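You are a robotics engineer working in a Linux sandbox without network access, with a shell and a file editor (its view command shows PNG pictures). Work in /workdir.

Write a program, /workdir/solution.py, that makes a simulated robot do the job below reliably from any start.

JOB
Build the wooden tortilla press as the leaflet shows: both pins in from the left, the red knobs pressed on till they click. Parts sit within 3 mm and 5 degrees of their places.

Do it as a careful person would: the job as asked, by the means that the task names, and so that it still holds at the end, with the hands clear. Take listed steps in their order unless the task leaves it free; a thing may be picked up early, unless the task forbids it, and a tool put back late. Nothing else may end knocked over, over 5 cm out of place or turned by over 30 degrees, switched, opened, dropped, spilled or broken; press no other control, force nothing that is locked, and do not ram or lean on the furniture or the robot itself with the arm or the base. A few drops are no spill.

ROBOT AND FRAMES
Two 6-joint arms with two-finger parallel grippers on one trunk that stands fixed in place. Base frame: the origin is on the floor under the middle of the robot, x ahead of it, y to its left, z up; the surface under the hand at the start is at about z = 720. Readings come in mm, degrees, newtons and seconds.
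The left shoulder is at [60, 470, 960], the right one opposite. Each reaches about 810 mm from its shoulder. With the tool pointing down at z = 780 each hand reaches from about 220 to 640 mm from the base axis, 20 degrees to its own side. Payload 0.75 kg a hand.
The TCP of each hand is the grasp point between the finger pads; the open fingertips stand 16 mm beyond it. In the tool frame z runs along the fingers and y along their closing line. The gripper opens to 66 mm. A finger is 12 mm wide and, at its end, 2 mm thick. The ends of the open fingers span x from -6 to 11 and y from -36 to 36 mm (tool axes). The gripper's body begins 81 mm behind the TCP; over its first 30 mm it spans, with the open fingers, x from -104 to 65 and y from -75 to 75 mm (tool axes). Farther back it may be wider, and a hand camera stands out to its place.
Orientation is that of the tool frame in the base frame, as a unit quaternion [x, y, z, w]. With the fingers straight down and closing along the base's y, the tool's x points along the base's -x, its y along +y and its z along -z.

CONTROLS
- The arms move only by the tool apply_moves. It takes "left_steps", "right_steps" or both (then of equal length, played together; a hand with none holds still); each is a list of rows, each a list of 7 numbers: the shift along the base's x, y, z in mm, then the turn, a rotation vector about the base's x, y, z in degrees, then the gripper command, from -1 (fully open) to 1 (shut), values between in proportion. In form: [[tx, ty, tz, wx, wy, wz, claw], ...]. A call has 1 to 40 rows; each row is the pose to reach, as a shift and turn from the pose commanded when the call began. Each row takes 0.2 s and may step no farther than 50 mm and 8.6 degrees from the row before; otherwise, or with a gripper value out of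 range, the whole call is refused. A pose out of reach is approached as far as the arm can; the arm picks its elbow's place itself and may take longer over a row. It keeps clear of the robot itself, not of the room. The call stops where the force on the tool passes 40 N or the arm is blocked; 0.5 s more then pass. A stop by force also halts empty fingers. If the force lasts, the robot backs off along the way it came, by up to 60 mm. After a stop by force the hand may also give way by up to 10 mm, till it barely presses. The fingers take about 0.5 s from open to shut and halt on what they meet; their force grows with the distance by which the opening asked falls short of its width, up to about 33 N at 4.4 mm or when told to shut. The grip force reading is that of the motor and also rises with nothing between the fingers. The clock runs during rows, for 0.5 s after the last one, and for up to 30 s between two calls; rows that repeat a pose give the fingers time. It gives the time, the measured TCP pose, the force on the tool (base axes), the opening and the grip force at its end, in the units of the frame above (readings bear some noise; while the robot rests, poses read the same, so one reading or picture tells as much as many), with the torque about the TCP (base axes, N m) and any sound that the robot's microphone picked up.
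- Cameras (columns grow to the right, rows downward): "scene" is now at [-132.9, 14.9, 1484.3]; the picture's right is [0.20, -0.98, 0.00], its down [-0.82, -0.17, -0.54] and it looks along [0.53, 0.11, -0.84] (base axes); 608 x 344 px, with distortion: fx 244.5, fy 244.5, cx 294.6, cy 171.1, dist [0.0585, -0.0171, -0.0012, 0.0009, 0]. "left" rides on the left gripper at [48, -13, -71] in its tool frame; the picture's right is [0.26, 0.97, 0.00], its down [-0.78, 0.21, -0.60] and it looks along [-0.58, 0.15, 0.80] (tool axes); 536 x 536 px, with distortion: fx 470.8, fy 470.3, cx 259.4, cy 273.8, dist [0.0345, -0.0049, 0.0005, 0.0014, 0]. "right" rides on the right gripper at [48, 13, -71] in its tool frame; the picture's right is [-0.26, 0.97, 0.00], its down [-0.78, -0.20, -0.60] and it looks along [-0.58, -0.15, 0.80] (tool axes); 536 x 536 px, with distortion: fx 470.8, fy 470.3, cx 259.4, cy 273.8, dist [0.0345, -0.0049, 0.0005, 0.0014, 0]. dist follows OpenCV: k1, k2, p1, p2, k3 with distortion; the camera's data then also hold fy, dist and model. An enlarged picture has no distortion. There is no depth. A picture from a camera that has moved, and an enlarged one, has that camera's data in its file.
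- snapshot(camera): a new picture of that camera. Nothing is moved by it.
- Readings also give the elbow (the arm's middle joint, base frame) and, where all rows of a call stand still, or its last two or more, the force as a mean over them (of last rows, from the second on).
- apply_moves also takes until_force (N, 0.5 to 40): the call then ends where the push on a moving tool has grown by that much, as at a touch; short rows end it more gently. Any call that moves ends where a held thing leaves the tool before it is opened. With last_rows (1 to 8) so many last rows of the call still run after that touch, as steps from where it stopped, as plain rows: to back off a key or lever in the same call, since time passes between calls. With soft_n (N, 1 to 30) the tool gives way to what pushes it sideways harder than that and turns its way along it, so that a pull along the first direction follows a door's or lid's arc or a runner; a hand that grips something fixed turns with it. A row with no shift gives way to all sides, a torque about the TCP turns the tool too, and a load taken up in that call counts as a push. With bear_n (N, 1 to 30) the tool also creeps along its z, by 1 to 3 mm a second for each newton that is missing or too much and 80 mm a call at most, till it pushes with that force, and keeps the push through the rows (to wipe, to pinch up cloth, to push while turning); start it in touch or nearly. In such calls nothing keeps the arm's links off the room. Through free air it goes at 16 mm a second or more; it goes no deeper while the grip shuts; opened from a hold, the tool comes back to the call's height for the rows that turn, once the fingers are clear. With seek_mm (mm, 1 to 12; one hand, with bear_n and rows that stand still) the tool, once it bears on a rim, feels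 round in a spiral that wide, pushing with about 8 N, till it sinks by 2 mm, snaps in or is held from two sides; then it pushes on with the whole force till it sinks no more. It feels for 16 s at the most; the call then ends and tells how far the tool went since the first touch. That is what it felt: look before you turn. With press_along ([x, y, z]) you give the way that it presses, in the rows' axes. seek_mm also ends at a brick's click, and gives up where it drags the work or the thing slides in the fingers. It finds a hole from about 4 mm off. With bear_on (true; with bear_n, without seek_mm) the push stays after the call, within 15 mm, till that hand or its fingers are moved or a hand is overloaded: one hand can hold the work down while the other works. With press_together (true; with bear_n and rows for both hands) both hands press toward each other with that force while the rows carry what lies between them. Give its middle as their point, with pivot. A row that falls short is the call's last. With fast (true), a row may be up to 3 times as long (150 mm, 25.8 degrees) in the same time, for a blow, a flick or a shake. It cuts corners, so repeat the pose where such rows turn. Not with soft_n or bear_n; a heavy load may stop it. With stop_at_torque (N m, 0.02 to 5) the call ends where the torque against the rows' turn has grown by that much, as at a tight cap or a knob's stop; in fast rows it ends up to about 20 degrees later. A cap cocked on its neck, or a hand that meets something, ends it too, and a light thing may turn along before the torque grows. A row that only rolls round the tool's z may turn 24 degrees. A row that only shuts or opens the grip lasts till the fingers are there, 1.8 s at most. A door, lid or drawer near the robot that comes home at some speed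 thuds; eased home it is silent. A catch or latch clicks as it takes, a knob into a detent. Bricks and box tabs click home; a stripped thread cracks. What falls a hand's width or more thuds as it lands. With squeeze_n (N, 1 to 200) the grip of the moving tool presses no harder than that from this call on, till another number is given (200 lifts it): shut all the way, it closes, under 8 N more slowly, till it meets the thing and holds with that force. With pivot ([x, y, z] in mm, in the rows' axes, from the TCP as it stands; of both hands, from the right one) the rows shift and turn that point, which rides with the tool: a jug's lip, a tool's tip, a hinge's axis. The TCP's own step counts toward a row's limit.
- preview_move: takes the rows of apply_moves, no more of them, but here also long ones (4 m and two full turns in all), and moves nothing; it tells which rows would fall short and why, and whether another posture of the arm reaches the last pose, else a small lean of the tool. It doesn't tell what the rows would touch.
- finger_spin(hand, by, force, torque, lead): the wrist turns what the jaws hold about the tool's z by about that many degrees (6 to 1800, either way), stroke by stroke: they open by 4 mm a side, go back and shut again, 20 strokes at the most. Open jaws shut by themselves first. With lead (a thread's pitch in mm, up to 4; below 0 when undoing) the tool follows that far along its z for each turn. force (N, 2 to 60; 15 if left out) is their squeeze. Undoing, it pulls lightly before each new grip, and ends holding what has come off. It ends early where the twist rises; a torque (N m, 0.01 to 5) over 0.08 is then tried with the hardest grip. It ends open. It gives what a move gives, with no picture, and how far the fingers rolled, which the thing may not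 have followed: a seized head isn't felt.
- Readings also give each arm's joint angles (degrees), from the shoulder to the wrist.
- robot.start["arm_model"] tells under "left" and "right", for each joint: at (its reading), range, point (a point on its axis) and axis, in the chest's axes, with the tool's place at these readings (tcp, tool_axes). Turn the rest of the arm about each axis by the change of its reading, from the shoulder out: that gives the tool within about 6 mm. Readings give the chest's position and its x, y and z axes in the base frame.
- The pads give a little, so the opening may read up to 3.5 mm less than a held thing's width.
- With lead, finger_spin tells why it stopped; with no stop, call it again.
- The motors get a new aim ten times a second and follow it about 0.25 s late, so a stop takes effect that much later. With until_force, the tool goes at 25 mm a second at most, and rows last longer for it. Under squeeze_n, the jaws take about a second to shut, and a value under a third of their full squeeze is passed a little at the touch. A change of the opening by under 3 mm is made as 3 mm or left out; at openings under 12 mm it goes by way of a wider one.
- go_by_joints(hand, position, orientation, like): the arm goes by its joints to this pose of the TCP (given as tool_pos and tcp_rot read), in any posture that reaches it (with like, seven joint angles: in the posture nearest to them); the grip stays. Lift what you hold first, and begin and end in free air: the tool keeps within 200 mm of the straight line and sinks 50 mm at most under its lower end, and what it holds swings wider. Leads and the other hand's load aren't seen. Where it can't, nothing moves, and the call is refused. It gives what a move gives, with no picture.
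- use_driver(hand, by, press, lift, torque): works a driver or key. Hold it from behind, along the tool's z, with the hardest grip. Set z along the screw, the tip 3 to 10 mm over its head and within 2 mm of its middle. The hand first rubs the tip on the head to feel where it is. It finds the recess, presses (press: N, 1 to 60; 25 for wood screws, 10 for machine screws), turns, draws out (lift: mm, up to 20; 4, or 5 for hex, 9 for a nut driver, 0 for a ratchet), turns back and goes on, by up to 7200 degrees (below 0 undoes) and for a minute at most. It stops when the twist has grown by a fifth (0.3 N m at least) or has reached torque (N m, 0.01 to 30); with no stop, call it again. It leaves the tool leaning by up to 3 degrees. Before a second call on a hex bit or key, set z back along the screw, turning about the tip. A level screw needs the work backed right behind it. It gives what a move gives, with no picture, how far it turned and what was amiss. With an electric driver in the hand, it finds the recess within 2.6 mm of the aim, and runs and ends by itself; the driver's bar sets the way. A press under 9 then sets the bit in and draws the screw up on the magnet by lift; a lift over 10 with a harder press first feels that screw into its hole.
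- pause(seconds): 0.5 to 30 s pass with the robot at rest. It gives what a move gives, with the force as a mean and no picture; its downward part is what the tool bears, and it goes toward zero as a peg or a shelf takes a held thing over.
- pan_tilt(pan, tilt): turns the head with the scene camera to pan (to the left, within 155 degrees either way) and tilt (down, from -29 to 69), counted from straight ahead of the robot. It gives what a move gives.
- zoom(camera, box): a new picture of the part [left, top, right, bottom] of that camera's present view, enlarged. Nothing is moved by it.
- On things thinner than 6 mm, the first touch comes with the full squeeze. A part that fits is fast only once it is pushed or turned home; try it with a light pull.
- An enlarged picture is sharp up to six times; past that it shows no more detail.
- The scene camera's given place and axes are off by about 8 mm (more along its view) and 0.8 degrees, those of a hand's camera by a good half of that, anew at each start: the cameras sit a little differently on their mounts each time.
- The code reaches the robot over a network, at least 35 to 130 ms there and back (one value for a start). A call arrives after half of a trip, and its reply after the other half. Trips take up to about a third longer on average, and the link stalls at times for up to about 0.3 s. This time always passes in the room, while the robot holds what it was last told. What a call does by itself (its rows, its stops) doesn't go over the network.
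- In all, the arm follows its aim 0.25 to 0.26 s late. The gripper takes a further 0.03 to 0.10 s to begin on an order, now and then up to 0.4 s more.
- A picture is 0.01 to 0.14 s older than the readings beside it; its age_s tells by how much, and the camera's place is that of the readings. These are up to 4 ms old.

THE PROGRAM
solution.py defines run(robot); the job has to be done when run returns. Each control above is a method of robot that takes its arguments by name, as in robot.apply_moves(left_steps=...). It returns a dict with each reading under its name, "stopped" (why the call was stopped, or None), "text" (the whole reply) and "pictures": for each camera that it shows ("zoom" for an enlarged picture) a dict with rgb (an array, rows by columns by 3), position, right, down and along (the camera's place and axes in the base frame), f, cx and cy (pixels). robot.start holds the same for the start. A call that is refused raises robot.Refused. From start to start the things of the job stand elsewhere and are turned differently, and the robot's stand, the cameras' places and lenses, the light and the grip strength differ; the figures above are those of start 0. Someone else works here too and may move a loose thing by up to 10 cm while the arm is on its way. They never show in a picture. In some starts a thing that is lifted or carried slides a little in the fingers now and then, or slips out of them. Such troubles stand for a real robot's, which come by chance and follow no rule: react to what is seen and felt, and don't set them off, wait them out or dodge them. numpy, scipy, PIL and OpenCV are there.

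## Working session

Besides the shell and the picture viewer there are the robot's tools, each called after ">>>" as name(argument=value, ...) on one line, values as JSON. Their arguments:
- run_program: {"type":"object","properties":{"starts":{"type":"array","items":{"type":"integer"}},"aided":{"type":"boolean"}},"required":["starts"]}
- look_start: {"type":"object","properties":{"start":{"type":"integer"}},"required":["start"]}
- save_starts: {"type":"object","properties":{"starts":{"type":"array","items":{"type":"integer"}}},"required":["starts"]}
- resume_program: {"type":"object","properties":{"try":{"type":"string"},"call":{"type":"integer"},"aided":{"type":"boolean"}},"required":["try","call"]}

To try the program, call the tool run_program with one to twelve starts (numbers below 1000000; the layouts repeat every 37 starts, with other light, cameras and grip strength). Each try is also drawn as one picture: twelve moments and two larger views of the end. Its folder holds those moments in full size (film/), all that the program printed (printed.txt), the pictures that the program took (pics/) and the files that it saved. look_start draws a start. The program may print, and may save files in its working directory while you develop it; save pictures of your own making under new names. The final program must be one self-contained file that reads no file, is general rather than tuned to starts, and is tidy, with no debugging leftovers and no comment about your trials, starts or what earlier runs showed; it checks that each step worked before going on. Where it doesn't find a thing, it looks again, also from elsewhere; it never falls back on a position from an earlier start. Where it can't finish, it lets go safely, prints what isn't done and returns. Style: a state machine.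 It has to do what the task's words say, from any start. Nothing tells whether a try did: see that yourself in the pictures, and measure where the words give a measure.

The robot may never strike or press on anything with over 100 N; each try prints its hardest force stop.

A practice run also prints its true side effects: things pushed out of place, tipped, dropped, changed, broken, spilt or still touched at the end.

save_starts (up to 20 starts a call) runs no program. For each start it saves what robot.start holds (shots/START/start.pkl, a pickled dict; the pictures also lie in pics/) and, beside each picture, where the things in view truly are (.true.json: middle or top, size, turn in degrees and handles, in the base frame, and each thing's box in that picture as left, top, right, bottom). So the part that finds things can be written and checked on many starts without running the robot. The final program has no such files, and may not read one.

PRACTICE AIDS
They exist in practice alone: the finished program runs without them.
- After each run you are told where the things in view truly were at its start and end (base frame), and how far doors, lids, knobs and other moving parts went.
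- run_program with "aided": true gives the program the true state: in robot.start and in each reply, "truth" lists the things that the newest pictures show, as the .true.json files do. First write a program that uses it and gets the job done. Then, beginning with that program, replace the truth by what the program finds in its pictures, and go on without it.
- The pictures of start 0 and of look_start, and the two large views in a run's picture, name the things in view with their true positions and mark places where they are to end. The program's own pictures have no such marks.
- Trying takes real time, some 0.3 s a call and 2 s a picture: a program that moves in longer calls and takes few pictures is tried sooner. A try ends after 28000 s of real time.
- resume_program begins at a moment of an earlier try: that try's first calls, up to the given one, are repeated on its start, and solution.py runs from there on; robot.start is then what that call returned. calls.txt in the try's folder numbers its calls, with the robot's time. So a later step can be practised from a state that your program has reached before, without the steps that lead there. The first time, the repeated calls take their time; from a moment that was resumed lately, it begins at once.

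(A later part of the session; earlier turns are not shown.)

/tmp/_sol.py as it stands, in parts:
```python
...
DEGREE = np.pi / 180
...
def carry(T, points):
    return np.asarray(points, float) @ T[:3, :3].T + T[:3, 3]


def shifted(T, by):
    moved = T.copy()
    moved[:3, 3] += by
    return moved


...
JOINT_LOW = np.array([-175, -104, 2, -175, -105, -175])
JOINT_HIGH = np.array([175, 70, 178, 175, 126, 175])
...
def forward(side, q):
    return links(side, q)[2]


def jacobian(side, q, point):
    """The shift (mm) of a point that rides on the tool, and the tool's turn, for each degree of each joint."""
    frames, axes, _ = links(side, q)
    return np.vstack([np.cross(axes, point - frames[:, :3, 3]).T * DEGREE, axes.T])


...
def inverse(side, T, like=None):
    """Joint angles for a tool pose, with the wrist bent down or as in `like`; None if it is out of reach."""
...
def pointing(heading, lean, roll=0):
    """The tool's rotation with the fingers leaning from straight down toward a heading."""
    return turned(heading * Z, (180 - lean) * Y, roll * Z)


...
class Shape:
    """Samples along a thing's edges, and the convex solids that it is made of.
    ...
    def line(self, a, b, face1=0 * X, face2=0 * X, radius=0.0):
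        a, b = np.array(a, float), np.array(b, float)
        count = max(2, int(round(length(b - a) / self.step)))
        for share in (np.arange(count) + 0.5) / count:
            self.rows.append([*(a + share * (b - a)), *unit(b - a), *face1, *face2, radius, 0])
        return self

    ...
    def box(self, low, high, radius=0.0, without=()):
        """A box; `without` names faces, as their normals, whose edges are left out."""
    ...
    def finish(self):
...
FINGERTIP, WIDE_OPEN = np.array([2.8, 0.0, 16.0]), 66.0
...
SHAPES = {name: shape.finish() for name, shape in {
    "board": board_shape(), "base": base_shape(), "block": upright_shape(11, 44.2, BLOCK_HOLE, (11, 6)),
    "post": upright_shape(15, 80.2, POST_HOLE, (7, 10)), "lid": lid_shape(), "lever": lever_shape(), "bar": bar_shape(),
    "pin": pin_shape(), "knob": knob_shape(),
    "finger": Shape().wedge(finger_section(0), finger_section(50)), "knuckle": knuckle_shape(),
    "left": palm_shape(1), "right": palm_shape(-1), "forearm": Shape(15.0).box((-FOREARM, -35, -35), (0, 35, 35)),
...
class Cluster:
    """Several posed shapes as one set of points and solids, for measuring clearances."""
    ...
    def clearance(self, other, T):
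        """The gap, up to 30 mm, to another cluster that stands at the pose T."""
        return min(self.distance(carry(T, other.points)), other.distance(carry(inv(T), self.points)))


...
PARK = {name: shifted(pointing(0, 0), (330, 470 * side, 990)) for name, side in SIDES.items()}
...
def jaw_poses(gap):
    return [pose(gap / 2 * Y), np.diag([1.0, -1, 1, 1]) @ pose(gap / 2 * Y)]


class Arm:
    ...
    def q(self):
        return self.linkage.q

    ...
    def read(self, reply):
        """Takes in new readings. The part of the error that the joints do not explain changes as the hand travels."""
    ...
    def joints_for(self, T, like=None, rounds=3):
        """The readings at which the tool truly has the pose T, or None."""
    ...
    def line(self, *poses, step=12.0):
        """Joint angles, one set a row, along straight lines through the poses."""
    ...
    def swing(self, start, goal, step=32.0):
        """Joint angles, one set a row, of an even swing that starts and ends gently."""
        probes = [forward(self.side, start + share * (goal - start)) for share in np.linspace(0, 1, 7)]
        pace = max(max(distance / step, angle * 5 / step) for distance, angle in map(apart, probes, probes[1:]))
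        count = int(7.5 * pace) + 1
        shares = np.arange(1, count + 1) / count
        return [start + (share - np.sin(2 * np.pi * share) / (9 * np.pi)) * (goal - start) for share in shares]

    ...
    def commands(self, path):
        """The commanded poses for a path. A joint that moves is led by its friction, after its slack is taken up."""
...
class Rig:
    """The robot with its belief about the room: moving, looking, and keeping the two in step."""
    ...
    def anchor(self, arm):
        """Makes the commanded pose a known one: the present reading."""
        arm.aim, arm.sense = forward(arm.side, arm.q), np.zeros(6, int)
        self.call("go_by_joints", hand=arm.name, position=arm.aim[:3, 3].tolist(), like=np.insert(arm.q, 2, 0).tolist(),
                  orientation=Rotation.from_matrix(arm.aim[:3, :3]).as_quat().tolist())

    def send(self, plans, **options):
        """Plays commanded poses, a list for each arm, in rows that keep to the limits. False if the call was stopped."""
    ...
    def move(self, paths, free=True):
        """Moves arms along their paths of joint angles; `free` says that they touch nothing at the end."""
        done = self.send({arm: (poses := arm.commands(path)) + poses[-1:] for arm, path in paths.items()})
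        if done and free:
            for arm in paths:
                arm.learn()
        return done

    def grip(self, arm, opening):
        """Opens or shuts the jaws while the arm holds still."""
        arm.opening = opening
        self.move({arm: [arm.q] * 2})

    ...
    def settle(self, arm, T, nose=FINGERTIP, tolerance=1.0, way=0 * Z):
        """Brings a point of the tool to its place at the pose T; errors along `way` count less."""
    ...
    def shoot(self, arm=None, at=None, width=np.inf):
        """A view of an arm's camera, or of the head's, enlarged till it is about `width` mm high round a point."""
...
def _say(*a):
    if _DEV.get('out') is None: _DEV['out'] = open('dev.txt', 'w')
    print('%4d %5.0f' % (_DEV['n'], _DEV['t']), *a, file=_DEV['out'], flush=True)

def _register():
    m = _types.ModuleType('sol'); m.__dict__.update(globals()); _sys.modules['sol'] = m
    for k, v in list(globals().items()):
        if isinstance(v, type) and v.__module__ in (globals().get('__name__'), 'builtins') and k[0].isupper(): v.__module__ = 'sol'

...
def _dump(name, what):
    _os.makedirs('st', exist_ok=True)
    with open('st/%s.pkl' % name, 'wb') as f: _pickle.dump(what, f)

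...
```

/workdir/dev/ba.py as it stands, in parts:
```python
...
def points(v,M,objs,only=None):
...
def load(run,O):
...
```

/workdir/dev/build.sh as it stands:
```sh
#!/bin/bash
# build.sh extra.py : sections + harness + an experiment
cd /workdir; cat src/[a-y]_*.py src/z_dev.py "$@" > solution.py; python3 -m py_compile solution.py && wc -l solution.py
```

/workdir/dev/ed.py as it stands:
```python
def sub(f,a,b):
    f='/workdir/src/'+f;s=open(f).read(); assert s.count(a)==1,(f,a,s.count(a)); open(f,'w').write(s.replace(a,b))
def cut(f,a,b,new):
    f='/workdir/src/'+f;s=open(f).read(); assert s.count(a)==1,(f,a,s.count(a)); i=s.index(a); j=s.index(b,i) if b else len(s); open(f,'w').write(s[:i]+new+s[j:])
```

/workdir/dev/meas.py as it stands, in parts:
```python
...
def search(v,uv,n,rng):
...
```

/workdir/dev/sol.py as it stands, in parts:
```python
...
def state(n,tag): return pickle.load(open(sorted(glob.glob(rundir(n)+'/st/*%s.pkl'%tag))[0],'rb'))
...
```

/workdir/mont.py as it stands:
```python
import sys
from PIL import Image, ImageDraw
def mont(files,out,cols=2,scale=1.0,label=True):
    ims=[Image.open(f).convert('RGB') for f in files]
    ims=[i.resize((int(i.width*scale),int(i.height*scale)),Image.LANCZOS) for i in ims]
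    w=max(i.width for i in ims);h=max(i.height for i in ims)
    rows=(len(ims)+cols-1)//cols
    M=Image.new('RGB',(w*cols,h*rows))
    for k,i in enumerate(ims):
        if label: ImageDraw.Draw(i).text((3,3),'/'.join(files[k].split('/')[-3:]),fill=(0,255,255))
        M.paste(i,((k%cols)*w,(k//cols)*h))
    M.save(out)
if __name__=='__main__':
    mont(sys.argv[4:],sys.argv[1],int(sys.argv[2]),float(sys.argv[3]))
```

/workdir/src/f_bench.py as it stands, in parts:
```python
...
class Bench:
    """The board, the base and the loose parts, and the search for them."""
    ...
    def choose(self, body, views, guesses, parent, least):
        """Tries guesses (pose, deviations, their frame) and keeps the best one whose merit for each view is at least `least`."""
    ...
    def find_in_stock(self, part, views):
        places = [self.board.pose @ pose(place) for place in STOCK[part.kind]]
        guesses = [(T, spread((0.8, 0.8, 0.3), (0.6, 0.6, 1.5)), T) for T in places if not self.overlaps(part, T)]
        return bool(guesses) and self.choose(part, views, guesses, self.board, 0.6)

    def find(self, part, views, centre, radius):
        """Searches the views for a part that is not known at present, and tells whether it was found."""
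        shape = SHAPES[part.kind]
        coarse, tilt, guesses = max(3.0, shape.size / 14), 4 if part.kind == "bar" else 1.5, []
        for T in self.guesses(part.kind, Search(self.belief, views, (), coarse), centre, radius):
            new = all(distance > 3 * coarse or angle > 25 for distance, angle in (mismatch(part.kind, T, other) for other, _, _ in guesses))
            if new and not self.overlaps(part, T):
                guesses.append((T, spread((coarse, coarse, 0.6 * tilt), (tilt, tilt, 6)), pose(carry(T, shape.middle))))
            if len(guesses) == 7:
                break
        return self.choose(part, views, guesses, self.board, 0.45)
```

```bash
cd /workdir; python3 - <<'E'
import sys; sys.path.insert(0,'dev')
from ed import *
sub('f_bench.py','self.choose(part, views, guesses, self.board, 0.6)','self.choose(part, views, guesses, self.board, 0.45)')
sub('f_bench.py','return self.choose(part, views, guesses, self.board, 0.45)\n','return self.choose(part, views, guesses, self.board, 0.4)\n')
E
tail -15 src/f_bench.py | grep -n "0\.4"
cat > dev/x3.py <<'E'

class Job: pass
def run(robot):
    _register()
    rig = Rig(robot); bench = Bench(rig); arm = rig.left
    for a in rig.arms: rig.anchor(a)
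    rig.move({a: a.swing(a.q, inverse(a.side, PARK[a.name])) for a in rig.arms})
    T = shifted(pointing(60, 20), (235, -330, 800)); rig.move({rig.right: rig.right.swing(rig.right.q, rig.right.joints_for(T))}); rig.shoot(rig.right)
    T = shifted(pointing(170, 10), (360, -330, 770)); q = rig.right.joints_for(T)
    if q is not None: rig.move({rig.right: rig.right.swing(rig.right.q, q)}); rig.shoot(rig.right)
    rig.grip(arm, 0)
    def tip(R, p): return shifted(R, np.array(p, float) - carry(R, FINGERTIP))
    def note(tag): _say(tag, 'tip', carry(arm.pose, FINGERTIP), 'F', arm.force, 'd', (inverse(1, arm.aim, arm.q) - arm.q).round(2).tolist())
    for R, p, deep in ((pointing(-60, 5), (195, 170), 0), (pointing(-60, 5), (275, 170), 0), (pointing(-45, 40), (340, 170), 1), (pointing(0, 40), (340, 170), 1)):
        A = tip(R, (*p, 750)); rig.move({arm: arm.swing(arm.q, arm.joints_for(A))})
        for k in range(3): rig.settle(arm, shifted(A, (k % 2 * 3, k % 2 * -2, -3 * k))); note('settled')
        path = arm.line(tip(R, (*p, 705)), step=4); poses = arm.commands(path); rig.send({arm: poses + poses[-1:] * 2}); note('touch')
        if deep:
            q0 = arm.q.copy(); J = jacobian(1, q0, carry(arm.pose, FINGERTIP))[:3] / DEGREE / 1000
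            K = np.array([2.5, 2.5, 2.5, 0.7, 0.7, 0.7])
            for F in ((0, 0, -5), (0, 0, -10), (0, 0, -15), (0, 0, -20), (0, 0, -25), (8, 0, -25), (-8, 0, -25), (0, 8, -25), (0, -8, -25), (0, 0, -25), (0, 0, -15), (0, 0, -5)):
                c = q0 + arm.lead.mean(axis=1) + J.T @ F / K
                ok = rig.send({arm: [forward(1, c)] * 4}); note('press %s' % (F,))
                if not ok: break
        rig.move({arm: arm.line(shifted(A, 30 * Z))})
E
dev/build.sh dev/x3.py
```

```text
3:        return bool(guesses) and self.choose(part, views, guesses, self.board, 0.45)
15:        return self.choose(part, views, guesses, self.board, 0.4)
1396 solution.py
```

>>> run_program(starts=[1])

```text
start 1: the program crashed; ended at 253 s after 74 calls; force stops 0; side effects: none; picture: runs/013_start1/film.png
truly, at the start (base frame, mm): hinge block middle [732.0, 252.0, 749.0], turned -5.0 degrees; hinge block middle [619.0, 305.0, 758.0], turned -90.0 degrees; lever post middle [551.0, 305.0, 776.0], turned -90.0 degrees; lever post middle [492.0, 264.0, 776.0], turned 70.0 degrees; press lid middle [586.0, -320.0, 753.0], turned -90.0 degrees; pressure bar middle [614.0, 436.0, 736.0], turned -104.0 degrees; press lever middle [586.0, -185.0, 741.0], turned -90.0 degrees; steel pin middle [625.0, 194.0, 745.0], turned -2.0 degrees; steel pin middle [545.0, 194.0, 745.0], turned -2.0 degrees; red knob middle [625.0, -125.0, 743.0], turned -94.0 degrees; red knob middle [545.0, -125.0, 743.0], turned -93.0 degrees; press base middle [585.0, 10.0, 743.0], turned -90.0 degrees; tortilla press board middle [585.0, 10.0, 733.0], turned -90.0 degrees
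truly, at the end (base frame, mm): hinge block middle [732.0, 252.0, 749.0], turned -5.0 degrees; hinge block middle [619.0, 305.0, 758.0], turned -90.0 degrees; lever post middle [551.0, 305.0, 776.0], turned -90.0 degrees; lever post middle [492.0, 264.0, 776.0], turned 70.0 degrees; press lid middle [586.0, -320.0, 753.0], turned -90.0 degrees; pressure bar middle [614.0, 436.0, 736.0], turned -104.0 degrees; press lever middle [586.0, -185.0, 741.0], turned -90.0 degrees; steel pin middle [625.0, 194.0, 745.0], turned -2.0 degrees; steel pin middle [545.0, 194.0, 745.0], turned -2.0 degrees; red knob middle [625.0, -125.0, 743.0], turned -94.0 degrees; red knob middle [545.0, -125.0, 743.0], turned -93.0 degrees; yellow t-shirt middle [585.0, -532.0, 758.0], its own corners (two of the hem, then the upper outer ends) [[587.0, -605.0, 721.0], [577.0, -544.0, 721.0], [671.0, -477.0, 721.0], [505.0, -586.0, 721.0]], the middle of its top edge [587.0, -452.0, 732.0], 18% lying open; tortilla press board middle [585.0, 10.0, 733.0], turned -90.0 degrees; press base middle [585.0, 10.0, 743.0], turned -90.0 degrees
Traceback (most recent call last):
  File "solution.py", line 1386, in run
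    A = tip(R, (*p, 750)); rig.move({arm: arm.swing(arm.q, arm.joints_for(A))})
                                          ~~~~~~~~~^^^^^^^^^^^^^^^^^^^^^^^^^^
  File "solution.py", line 945, in swing
    probes = [forward(self.side, start + share * (goal - start)) for share in np.linspace(0, 1, 7)]
                                                  ~~~~~^~~~~~~
TypeError: unsupported operand type(s) for -: 'NoneType' and 'float'
```

```bash
cd /workdir; cut -c1-200 runs/013_start1/dev.txt; ls runs/013_start1/pics | head -20; python3 mont.py m.png 2 1 runs/013_start1/pics/*zoom*.png
```

```text
  19    47 settled tip [218.3 199.2 751.1] F [ 2.9 -2.4  5.4] d [9.69, 3.68, 1.11, 0.87, -7.57, -0.15]
  29    89 settled tip [231.1 218.7 746.4] F [  7.6 -10.2  -7.6] d [15.3, 2.52, 0.97, 2.45, -12.26, 0.16]
  39   129 settled tip [235.7 231.3 744.9] F [  8.6 -10.4  -7.4] d [19.79, 2.49, 1.43, 2.35, -15.2, 0.84]
  40   134 touch tip [249.4 237.4 720.3] F [ 7.9  8.7 29.7] d [22.32, 6.0, 1.33, 4.77, -18.69, -0.24]
  52   183 settled tip [294.5 223.5 752. ] F [10.  -9.8 -7.6] d [18.36, 0.66, 5.18, 7.46, -17.92, -5.69]
  62   218 settled tip [287.8 209.5 747. ] F [ 8.7 -8.5 -6.6] d [18.03, 1.51, 4.42, 7.72, -18.23, -6.77]
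  72   247 settled tip [281.1 199.6 744. ] F [ 6.5 -7.  -3.9] d [18.34, 2.66, 3.44, 7.26, -17.85, -6.2]
  73   251 touch tip [285.6 202.4 719.8] F [ 2.2  5.4 29.9] d [18.78, 5.72, 2.03, 9.57, -18.22, -8.3]
000_left.json
000_left.png
000_right.json
000_right.png
000_scene.json
000_scene.png
007_zoom.json
007_zoom.png
010_zoom.json
010_zoom.png
```

View /workdir/m.png

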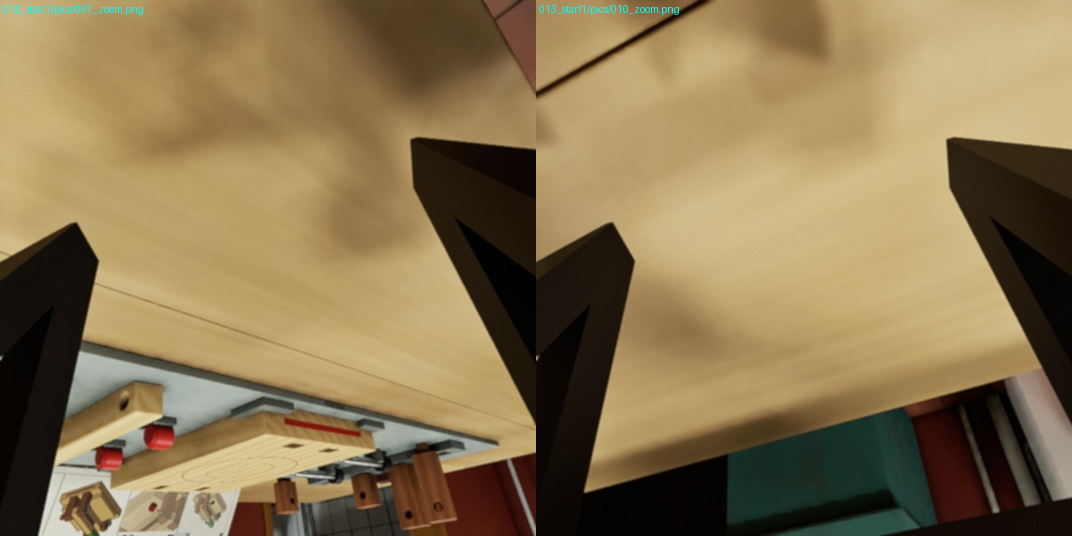

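View /workdir/runs/013_start1/film.png

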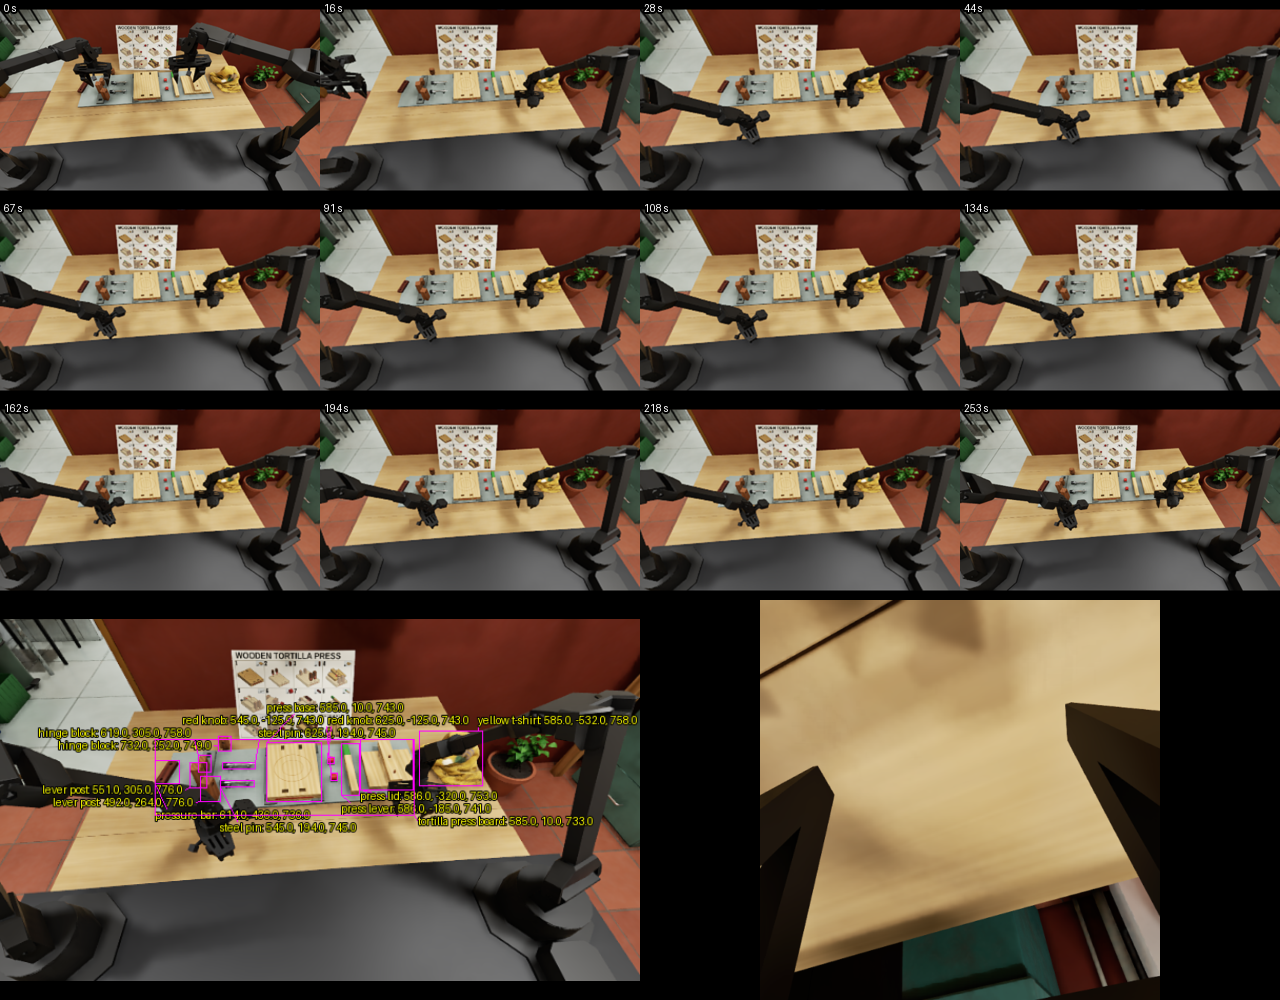

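```bash
cd /workdir; cat > dev/x3.py <<'E'

class Job: pass
def run(robot):
    _register()
    rig = Rig(robot); bench = Bench(rig); arm = rig.left
    for a in rig.arms: rig.anchor(a)
    rig.move({a: a.swing(a.q, inverse(a.side, PARK[a.name])) for a in rig.arms})
    def tip(R, p): return shifted(R, np.array(p, float) - carry(R, FINGERTIP))
    def note(tag): _say(tag, 'tip', carry(arm.pose, FINGERTIP), 'F', arm.force, 'd', (inverse(1, arm.aim, arm.q) - arm.q).round(2).tolist())
    out = []
    for gap in (60, 0):
        rig.grip(arm, gap)
        for h, l, r, z in ((0,0,0,740),(0,0,180,740),(0,0,90,740),(0,0,-90,740),(0,15,0,740),(0,15,180,740),(0,30,0,740),(0,30,180,740),(-90,10,0,740),(-90,10,180,740),(-90,45,0,800),(-90,45,180,800),(-90,30,0,760),(0,0,0,780),(0,0,90,770), (0,-10,0,740), (0,-10,180,740)):
            R = pointing(h, l, r); A = tip(R, (370, 60, z))
            q = inverse(1, A)
            if q is None or np.any(q < JOINT_LOW + 3) or np.any(q > JOINT_HIGH - 3): continue
            aim = arm.aim
            poses = [forward(1, arm.q + (q - arm.q) * k / 3) for k in (1, 2, 3)] + [tip(R, (x, 60, z)) for x in range(360, 175, -5)]
            rows = arm.rows(poses); arm.aim = aim
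            t = robot.preview_move(left_steps=rows)['text']; out.append((gap, h, l, r, z, t))
    _dump('prev', out)
    for R, p in ((pointing(-45, 40), (400, 130)), (pointing(-90, 45), (390, 100))):
        A = tip(R, (*p, 750)); rig.move({arm: arm.swing(arm.q, arm.joints_for(A))})
        for k in range(3): rig.settle(arm, shifted(A, (k % 2 * 3, k % 2 * -2, -3 * k))); note('settled %s' % (np.array([*p, 750]) + (k % 2 * 3, k % 2 * -2, -3 * k)))
        path = arm.line(tip(R, (*p, 715)), step=4); poses = arm.commands(path); rig.send({arm: poses + poses[-1:] * 2}); note('touch')
        q0 = arm.q.copy(); J = jacobian(1, q0, carry(arm.pose, FINGERTIP))[:3] / DEGREE / 1000
        K = np.array([2.5, 2.5, 2.5, 0.9, 0.9, 0.9])
        for F in ((0, 0, -5), (0, 0, -10), (0, 0, -15), (0, 0, -20), (7, 0, -20), (-7, 0, -20), (0, 7, -20), (0, -7, -20), (0, 0, -20), (0, 0, -12), (0, 0, -5)):
            c = q0 + arm.lead.mean(axis=1) + J.T @ F / K
            ok = rig.send({arm: [forward(1, c)] * 4}); note('press %s' % (F,))
            if not ok: break
        rig.move({arm: arm.line(shifted(A, 30 * Z))})
    A = tip(pointing(0, 0), (280, 100, 760)); rig.move({arm: arm.swing(arm.q, arm.joints_for(A))})
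    poses = [shifted(A, -k * 10 * X) for k in range(10)]
    _say(robot.apply_moves(left_steps=arm.rows(poses))['text'][:600])
    _say(robot.apply_moves(left_steps=arm.rows([shifted(arm.aim, 40 * X)] * 3))['text'][:300])
E
dev/build.sh dev/x3.py
```

```text
1407 solution.py
```

>>> run_program(starts=[1])

```text
start 1: the program crashed; ended at 10 s after 39 calls; force stops 0; side effects: none; picture: runs/014_start1/film.png
truly, at the start (base frame, mm): hinge block middle [732.0, 252.0, 749.0], turned -5.0 degrees; hinge block middle [619.0, 305.0, 758.0], turned -90.0 degrees; lever post middle [551.0, 305.0, 776.0], turned -90.0 degrees; lever post middle [492.0, 264.0, 776.0], turned 70.0 degrees; press lid middle [586.0, -320.0, 753.0], turned -90.0 degrees; pressure bar middle [614.0, 436.0, 736.0], turned -104.0 degrees; press lever middle [586.0, -185.0, 741.0], turned -90.0 degrees; steel pin middle [625.0, 194.0, 745.0], turned -2.0 degrees; steel pin middle [545.0, 194.0, 745.0], turned -2.0 degrees; red knob middle [625.0, -125.0, 743.0], turned -94.0 degrees; red knob middle [545.0, -125.0, 743.0], turned -93.0 degrees; press base middle [585.0, 10.0, 743.0], turned -90.0 degrees; tortilla press board middle [585.0, 10.0, 733.0], turned -90.0 degrees
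truly, at the end (base frame, mm): hinge block middle [732.0, 252.0, 749.0], turned -5.0 degrees; hinge block middle [619.0, 305.0, 758.0], turned -90.0 degrees; lever post middle [551.0, 305.0, 776.0], turned -90.0 degrees; lever post middle [492.0, 264.0, 776.0], turned 70.0 degrees; press lid middle [586.0, -320.0, 753.0], turned -90.0 degrees; pressure bar middle [614.0, 436.0, 736.0], turned -104.0 degrees; press lever middle [586.0, -185.0, 741.0], turned -90.0 degrees; steel pin middle [625.0, 194.0, 745.0], turned -2.0 degrees; steel pin middle [545.0, 194.0, 745.0], turned -2.0 degrees; red knob middle [625.0, -125.0, 743.0], turned -94.0 degrees; red knob middle [545.0, -125.0, 743.0], turned -93.0 degrees; yellow t-shirt middle [585.0, -532.0, 758.0], its own corners (two of the hem, then the upper outer ends) [[587.0, -605.0, 721.0], [577.0, -544.0, 721.0], [671.0, -477.0, 721.0], [505.0, -586.0, 721.0]], the middle of its top edge [587.0, -452.0, 732.0], 18% lying open
Traceback (most recent call last):
  File "solution.py", line 1394, in run
    A = tip(R, (*p, 750)); rig.move({arm: arm.swing(arm.q, arm.joints_for(A))})
                                          ~~~~~~~~~^^^^^^^^^^^^^^^^^^^^^^^^^^
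  File "solution.py", line 945, in swing
    probes = [forward(self.side, start + share * (goal - start)) for share in np.linspace(0, 1, 7)]
                                                  ~~~~~^~~~~~~
TypeError: unsupported operand type(s) for -: 'NoneType' and 'float'
```

```bash
cd /workdir/dev; cut -c1-420 ../runs/014_start1/dev.txt; python3 - <<'E'
from sol import *
out=state(14,'prev'); print(out[0][5][:900]); print(out[6][5][:900])
E
```

```text
left hand would fall short: row 30, 31, 32, 33, 34, 35, 36, 37, 38, 39, 40 (row 30: the arm would meet the robot's body; short by 7.0 mm and 0.0 degrees; no clear posture reaches the last pose from here)
left hand would fall short: row 21, 22, 23, 24, 25, 26, 27, 28, 29, 30, 31, 32, 33, 34, 35, 36, 37, 38, 39, 40 (row 21: the arm would meet the robot's body; short by 6.0 mm and 0.0 degrees; no clear posture reaches the last pose from here)cut: ../runs/014_start1/dev.txt: No such file or directory
```

```bash
cd /workdir/dev; cat > p2.py <<'E'
from sol import *
import re
out=state(14,'prev')
def tip(R, p): return shifted(R, np.array(p, float) - carry(R, FINGERTIP))
SHAPES['plat']=Shape(10.).box((-100,-300,775),(180,400,833)).finish()
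C=Cluster([('plat',np.eye(4))])
for gap,h,l,r,z,t in out:
    m=re.search(r'\(row (\d+): ([^;]*); short by ([\d.]+)',t)
    if not m: print(gap,h,l,r,z,t[:100]); continue
    x=360-5*(int(m[1])-4)+float(m[3]); R=pointing(h,l,r)
    hand=Cluster([('left',np.eye(4)),*((k,T) for k in ('finger','knuckle') for T in jaw_poses(gap))])
    P=carry(tip(R,(x,60,z)),hand.points); d=np.hypot((P[:,0]-180).clip(0),(P[:,2]-833).clip(0)+(775-P[:,2]).clip(0)); i=d.argmin()
    print(gap,h,l,r,z,m[1],m[2][-22:],'x %.0f'%x,'clear %.1f'%C.clearance(hand,tip(R,(x,60,z))),'%.1f'%d[i],hand.points[i])
print(inverse(1,tip(pointing(-45,40),(400,130,750))),inverse(1,tip(pointing(-90,45),(390,100,750))))
E
python3 p2.py
```

```text
60 0 0 0 740 30  meet the robot's body x 237 clear -4.0 0.0 [ 72.  -18.5 -73. ]
60 0 0 180 740 36  meet the robot's body x 207 clear -9.8 0.0 [-28.56  35.44 -51.5 ]
60 0 0 90 740 26  meet the robot's body x 253 clear 4.0 4.0 [-11.6 -75.  -81. ]
60 0 0 -90 740 26  meet the robot's body x 253 clear 4.0 4.0 [-11.6  75.  -81. ]
60 0 15 0 740 24  meet the robot's body x 263 clear -9.7 0.0 [ 72.  -18.5 -73. ]
60 0 15 180 740 13  meet the robot's body x 322 clear 6.3 7.5 [-104.  -18. -105.]
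60 0 30 0 740 21  meet the robot's body x 281 clear -19.4 0.0 [  53.75  -25.   -105.  ]
60 0 30 180 740 8  meet the robot's body x 346 clear -9.5 0.0 [-104.    -25.   -152.38]
60 -90 10 0 740 26  meet the robot's body x 253 clear -2.0 0.0 [ 30. -75. -81.]
60 -90 10 180 740 26  meet the robot's body x 253 clear -2.0 0.0 [-30.  75. -81.]
60 -90 45 0 800 30  meet the robot's body x 235 clear -1.2 0.0 [ 22.78 -56.25 -44.5 ]
60 -90 45 180 800 30  meet the robot's body x 235 clear -4.3 0.0 [-28.56  58.95 -51.5 ]
60 -90 30 0 760 27  meet the robot's body x 252 clear -2.6 0.0 [ 30. -75. -81.]
60 0 0 0 780 38  meet the robot's body x 196 clear -0.8 0.3 [ 18.45  34.5  -34.  ]
60 0 0 90 770 30  meet the robot's body x 234 clear -3.0 0.0 [ 22.78 -56.25 -44.5 ]
60 0 -10 0 740 34  meet the robot's body x 215 clear 3.5 3.5 [ 53.75 -25.   -73.  ]
60 0 -10 180 740 38  meet the robot's body x 196 clear -6.7 0.0 [-28.56  35.44 -51.5 ]
0 0 0 0 740 30  meet the robot's body x 237 clear -4.0 0.0 [ 72.  -18.5 -73. ]
0 0 0 180 740 36  meet the robot's body x 207 clear -9.8 0.0 [-28.56   5.44 -51.5 ]
0 0 0 90 740 26  meet the robot's body x 253 clear 4.0 4.0 [-11.6 -75.  -81. ]
0 0 0 -90 740 26  meet the robot's body x 253 clear 4.0 4.0 [-11.6  75.  -81. ]
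0 0 15 0 740 24  meet the robot's body x 263 clear -9.7 0.0 [ 72.  -18.5 -73. ]
0 0 15 180 740 13  meet the robot's body x 322 clear 6.3 7.5 [-104.  -18. -105.]
0 0 30 0 740 21  meet the robot's body x 281 clear -19.4 0.0 [  53.75  -25.   -105.  ]
0 0 30 180 740 8  meet the robot's body x 346 clear -9.5 0.0 [-104.    -25.   -152.38]
0 -90 10 0 740 26  meet the robot's body x 253 clear -2.0 0.0 [ 30. -75. -81.]
0 -90 10 180 740 26  meet the robot's body x 253 clear -2.0 0.0 [-30.  75. -81.]
0 -90 45 0 800 36  meet the robot's body x 204 clear -2.2 0.0 [ 53.75 -25.   -73.  ]
0 -90 45 180 800 36  meet the robot's body x 203 clear -6.1 0.0 [ -97.42   25.   -105.  ]
0 -90 30 0 760 27  meet the robot's body x 252 clear -2.6 0.0 [ 30. -75. -81.]
0 0 0 0 780 38  meet the robot's body x 196 clear -0.8 0.3 [ 18.45   4.5  -34.  ]
0 0 0 90 770 37  meet the robot's body x 203 clear -3.9 0.0 [ 22.78 -26.25 -44.5 ]
0 0 -10 0 740 34  meet the robot's body x 215 clear 3.5 3.5 [ 53.75 -25.   -73.  ]
0 0 -10 180 740 38  meet the robot's body x 196 clear -6.7 0.0 [-28.56   5.44 -51.5 ]
[  45.     31.62  121.36  180.     12.98 -180.  ] [  33.62   38.71  108.57   84.87   36.24 -130.4 ]
```

```bash
cd /workdir; python3 - <<'E'
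import sys; sys.path.insert(0,'dev')
from sol import *
def tip(R, p): return shifted(R, np.array(p, float) - carry(R, FINGERTIP))
print(inverse(1,tip(pointing(-55,25),(390,-30,750))),inverse(1,tip(pointing(-90,45),(400,-20,750))))
import collections
print(collections.Counter(tuple([t for t in json.load(open('shots/%d/pics/000_scene.true.json'%s))['things'] if 'board' in t['name']][0]['centre'][:2]) for s in range(20)))
s=open('dev/x3.py').read()
s=s.replace("((pointing(-45, 40), (400, 130)), (pointing(-90, 45), (390, 100)))","((pointing(-55, 25), (390, -30)), (pointing(-90, 45), (400, -20)))")
s=s.replace("for gap in (60, 0):","for gap in (21, 0):")
i=s.index("for h, l, r, z in"); j=s.index("\n",i)
s=s[:i]+"for h, l, r, z in ([(0,l,90,z) for l in (0,-4,-8) for z in (739,745)] if gap else [(-90,l,r,z) for l in (15,25,35) for r in (-90,90) for z in (741,748)]):"+s[j:]
open('dev/x3.py','w').write(s)
E
dev/build.sh dev/x3.py
```

```text
[56.85 48.06 76.35 -1.53 30.61  3.  ] [  44.95   48.74   85.31   72.18   31.71 -104.61]
1407 solution.pyTraceback (most recent call last):
  File "<stdin>", line 6, in <module>
    self.update(iterable, **kwds)
    ~~~~~~~~~~~^^^^^^^^^^^^^^^^^^
    _count_elements(self, iterable)
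    ~~~~~~~~~~~~~~~^^^^^^^^^^^^^^^^
  File "<stdin>", line 6, in <genexpr>
IndexError: list index out of range
```

>>> run_program(starts=[1])

```text
start 1: the program crashed; ended at 10 s after 39 calls; force stops 0; side effects: none; picture: runs/015_start1/film.png
truly, at the start (base frame, mm): hinge block middle [732.0, 252.0, 749.0], turned -5.0 degrees; hinge block middle [619.0, 305.0, 758.0], turned -90.0 degrees; lever post middle [551.0, 305.0, 776.0], turned -90.0 degrees; lever post middle [492.0, 264.0, 776.0], turned 70.0 degrees; press lid middle [586.0, -320.0, 753.0], turned -90.0 degrees; pressure bar middle [614.0, 436.0, 736.0], turned -104.0 degrees; press lever middle [586.0, -185.0, 741.0], turned -90.0 degrees; steel pin middle [625.0, 194.0, 745.0], turned -2.0 degrees; steel pin middle [545.0, 194.0, 745.0], turned -2.0 degrees; red knob middle [625.0, -125.0, 743.0], turned -94.0 degrees; red knob middle [545.0, -125.0, 743.0], turned -93.0 degrees; press base middle [585.0, 10.0, 743.0], turned -90.0 degrees; tortilla press board middle [585.0, 10.0, 733.0], turned -90.0 degrees
truly, at the end (base frame, mm): hinge block middle [732.0, 252.0, 749.0], turned -5.0 degrees; hinge block middle [619.0, 305.0, 758.0], turned -90.0 degrees; lever post middle [551.0, 305.0, 776.0], turned -90.0 degrees; lever post middle [492.0, 264.0, 776.0], turned 70.0 degrees; press lid middle [586.0, -320.0, 753.0], turned -90.0 degrees; pressure bar middle [614.0, 436.0, 736.0], turned -104.0 degrees; press lever middle [586.0, -185.0, 741.0], turned -90.0 degrees; steel pin middle [625.0, 194.0, 745.0], turned -2.0 degrees; steel pin middle [545.0, 194.0, 745.0], turned -2.0 degrees; red knob middle [625.0, -125.0, 743.0], turned -94.0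 degrees; red knob middle [545.0, -125.0, 743.0], turned -93.0 degrees; yellow t-shirt middle [585.0, -532.0, 758.0], its own corners (two of the hem, then the upper outer ends) [[587.0, -605.0, 721.0], [577.0, -544.0, 721.0], [671.0, -477.0, 721.0], [505.0, -586.0, 721.0]], the middle of its top edge [587.0, -452.0, 732.0], 18% lying open
Traceback (most recent call last):
  File "solution.py", line 1394, in run
    A = tip(R, (*p, 750)); rig.move({arm: arm.swing(arm.q, arm.joints_for(A))})
                                          ~~~~~~~~~^^^^^^^^^^^^^^^^^^^^^^^^^^
  File "solution.py", line 945, in swing
    probes = [forward(self.side, start + share * (goal - start)) for share in np.linspace(0, 1, 7)]
                                                  ~~~~~^~~~~~~
TypeError: unsupported operand type(s) for -: 'NoneType' and 'float'
```

```bash
cd /workdir/dev; cut -c1-520 ../runs/015_start1/dev.txt; sed -i 's/state(14/state(15/; $d' p2.py; python3 p2.py
```

```text
60 0 0 0 740 30  meet the robot's body x 237 clear -4.0 0.0 [ 72.  -18.5 -73. ]
60 0 0 180 740 36  meet the robot's body x 207 clear -9.8 0.0 [-28.56  35.44 -51.5 ]
60 0 0 90 740 26  meet the robot's body x 253 clear 4.0 4.0 [-11.6 -75.  -81. ]
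60 0 0 -90 740 26  meet the robot's body x 253 clear 4.0 4.0 [-11.6  75.  -81. ]
60 0 15 0 740 24  meet the robot's body x 263 clear -9.7 0.0 [ 72.  -18.5 -73. ]
60 0 15 180 740 13  meet the robot's body x 322 clear 6.3 7.5 [-104.  -18. -105.]
60 0 30 0 740 21  meet the robot's body x 281 clear -19.4 0.0 [  53.75  -25.   -105.  ]
60 0 30 180 740 8  meet the robot's body x 346 clear -9.5 0.0 [-104.    -25.   -152.38]
60 -90 10 0 740 26  meet the robot's body x 253 clear -2.0 0.0 [ 30. -75. -81.]
60 -90 10 180 740 26  meet the robot's body x 253 clear -2.0 0.0 [-30.  75. -81.]
60 -90 45 0 800 30  meet the robot's body x 235 clear -1.2 0.0 [ 22.78 -56.25 -44.5 ]
60 -90 45 180 800 30  meet the robot's body x 234 clear -5.2 0.0 [-28.56  58.95 -51.5 ]
60 -90 30 0 760 27  meet the robot's body x 252 clear -2.6 0.0 [ 30. -75. -81.]
60 0 0 0 780 38  meet the robot's body x 196 clear -0.8 0.3 [ 18.45  34.5  -34.  ]
60 0 0 90 770 30  meet the robot's body x 234 clear -3.0 0.0 [ 22.78 -56.25 -44.5 ]
60 0 -10 0 740 34  meet the robot's body x 215 clear 3.5 3.5 [ 53.75 -25.   -73.  ]
60 0 -10 180 740 38  meet the robot's body x 196 clear -6.7 0.0 [-28.56  35.44 -51.5 ]
0 0 0 0 740 30  meet the robot's body x 237 clear -4.0 0.0 [ 72.  -18.5 -73. ]
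0 0 0 180 740 36  meet the robot's body x 207 clear -9.8 0.0 [-28.56   5.44 -51.5 ]
0 0 0 90 740 26  meet the robot's body x 253 clear 4.0 4.0 [-11.6 -75.  -81. ]
0 0 0 -90 740 26  meet the robot's body x 253 clear 4.0 4.0 [-11.6  75.  -81. ]
0 0 15 0 740 24  meet the robot's body x 263 clear -9.7 0.0 [ 72.  -18.5 -73. ]
0 0 15 180 740 13  meet the robot's body x 322 clear 6.3 7.5 [-104.  -18. -105.]
0 0 30 0 740 21  meet the robot's body x 281 clear -19.4 0.0 [  53.75  -25.   -105.  ]
0 0 30 180 740 8  meet the robot's body x 346 clear -9.5 0.0 [-104.    -25.   -152.38]
0 -90 10 0 740 26  meet the robot's body x 253 clear -2.0 0.0 [ 30. -75. -81.]
0 -90 10 180 740 26  meet the robot's body x 253 clear -2.0 0.0 [-30.  75. -81.]
0 -90 45 0 800 36  meet the robot's body x 204 clear -2.2 0.0 [ 53.75 -25.   -73.  ]
0 -90 45 180 800 36  meet the robot's body x 203 clear -6.1 0.0 [ -97.42   25.   -105.  ]
0 -90 30 0 760 27  meet the robot's body x 252 clear -2.6 0.0 [ 30. -75. -81.]
0 0 0 0 780 38  meet the robot's body x 196 clear -0.8 0.3 [ 18.45   4.5  -34.  ]
0 0 0 90 770 37  meet the robot's body x 203 clear -3.9 0.0 [ 22.78 -26.25 -44.5 ]
0 0 -10 0 740 34  meet the robot's body x 215 clear 3.5 3.5 [ 53.75 -25.   -73.  ]
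0 0 -10 180 740 38  meet the robot's body x 196 clear -6.7 0.0 [-28.56   5.44 -51.5 ]cut: ../runs/015_start1/dev.txt: No such file or directory
```

```bash
cd /workdir; python3 - <<'E'
s=open('dev/x3.py').read()
s=s.replace("((pointing(-45, 40), (400, 130)), (pointing(-90, 45), (390, 100)))","((pointing(-55, 25), (390, -30)), (pointing(-90, 45), (400, -20)))")
s=s.replace("for gap in (60, 0):","for gap in (21, 0):")
i=s.index("for h, l, r, z in"); j=s.index("\n",i)
s=s[:i]+"for h, l, r, z in ([(0,l,90,z) for l in (0,-4,-8) for z in (739,745)] if gap else [(-90,l,r,z) for l in (15,25,35) for r in (-90,90) for z in (741,748)]):"+s[j:]
open('dev/x3.py','w').write(s)
import json,collections
print(collections.Counter(tuple([t for t in json.load(open('shots/%d/pics/000_scene.true.json'%s))['things'] if 'base' in t['name']][0]['centre'][:2]) for s in range(20)))
E
dev/build.sh dev/x3.py; grep -c "390, -30" solution.py
```

```text
1407 solution.py
1Traceback (most recent call last):
  File "<stdin>", line 8, in <module>
    self.update(iterable, **kwds)
    ~~~~~~~~~~~^^^^^^^^^^^^^^^^^^
    _count_elements(self, iterable)
    ~~~~~~~~~~~~~~~^^^^^^^^^^^^^^^^
  File "<stdin>", line 8, in <genexpr>
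IndexError: list index out of range
```

>>> run_program(starts=[1])

```text
start 1: the program ran to its end; ended at 84 s after 69 calls; force stops 1, the hardest at 40 N; side effects: none; picture: runs/016_start1/film.png
truly, at the start (base frame, mm): hinge block middle [732.0, 252.0, 749.0], turned -5.0 degrees; hinge block middle [619.0, 305.0, 758.0], turned -90.0 degrees; lever post middle [551.0, 305.0, 776.0], turned -90.0 degrees; lever post middle [492.0, 264.0, 776.0], turned 70.0 degrees; press lid middle [586.0, -320.0, 753.0], turned -90.0 degrees; pressure bar middle [614.0, 436.0, 736.0], turned -104.0 degrees; press lever middle [586.0, -185.0, 741.0], turned -90.0 degrees; steel pin middle [625.0, 194.0, 745.0], turned -2.0 degrees; steel pin middle [545.0, 194.0, 745.0], turned -2.0 degrees; red knob middle [625.0, -125.0, 743.0], turned -94.0 degrees; red knob middle [545.0, -125.0, 743.0], turned -93.0 degrees; press base middle [585.0, 10.0, 743.0], turned -90.0 degrees; tortilla press board middle [585.0, 10.0, 733.0], turned -90.0 degrees
truly, at the end (base frame, mm): hinge block middle [732.0, 252.0, 749.0], turned -5.0 degrees; hinge block middle [619.0, 305.0, 758.0], turned -90.0 degrees; lever post middle [551.0, 305.0, 776.0], turned -90.0 degrees; lever post middle [492.0, 264.0, 776.0], turned 70.0 degrees; press lid middle [586.0, -320.0, 753.0], turned -90.0 degrees; pressure bar middle [614.0, 436.0, 736.0], turned -104.0 degrees; press lever middle [586.0, -185.0, 741.0], turned -90.0 degrees; steel pin middle [625.0, 194.0, 745.0], turned -2.0 degrees; steel pin middle [545.0, 194.0, 745.0], turned -2.0 degrees; red knob middle [625.0, -125.0, 743.0], turned -94.0 degrees; red knob middle [545.0, -125.0, 743.0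], turned -93.0 degrees; yellow t-shirt middle [585.0, -532.0, 758.0], its own corners (two of the hem, then the upper outer ends) [[587.0, -605.0, 721.0], [577.0, -544.0, 721.0], [671.0, -477.0, 721.0], [505.0, -586.0, 721.0]], the middle of its top edge [587.0, -452.0, 732.0], 18% lying open; tortilla press board middle [585.0, 10.0, 733.0], turned -90.0 degrees; press base middle [585.0, 10.0, 743.0], turned -90.0 degrees
```

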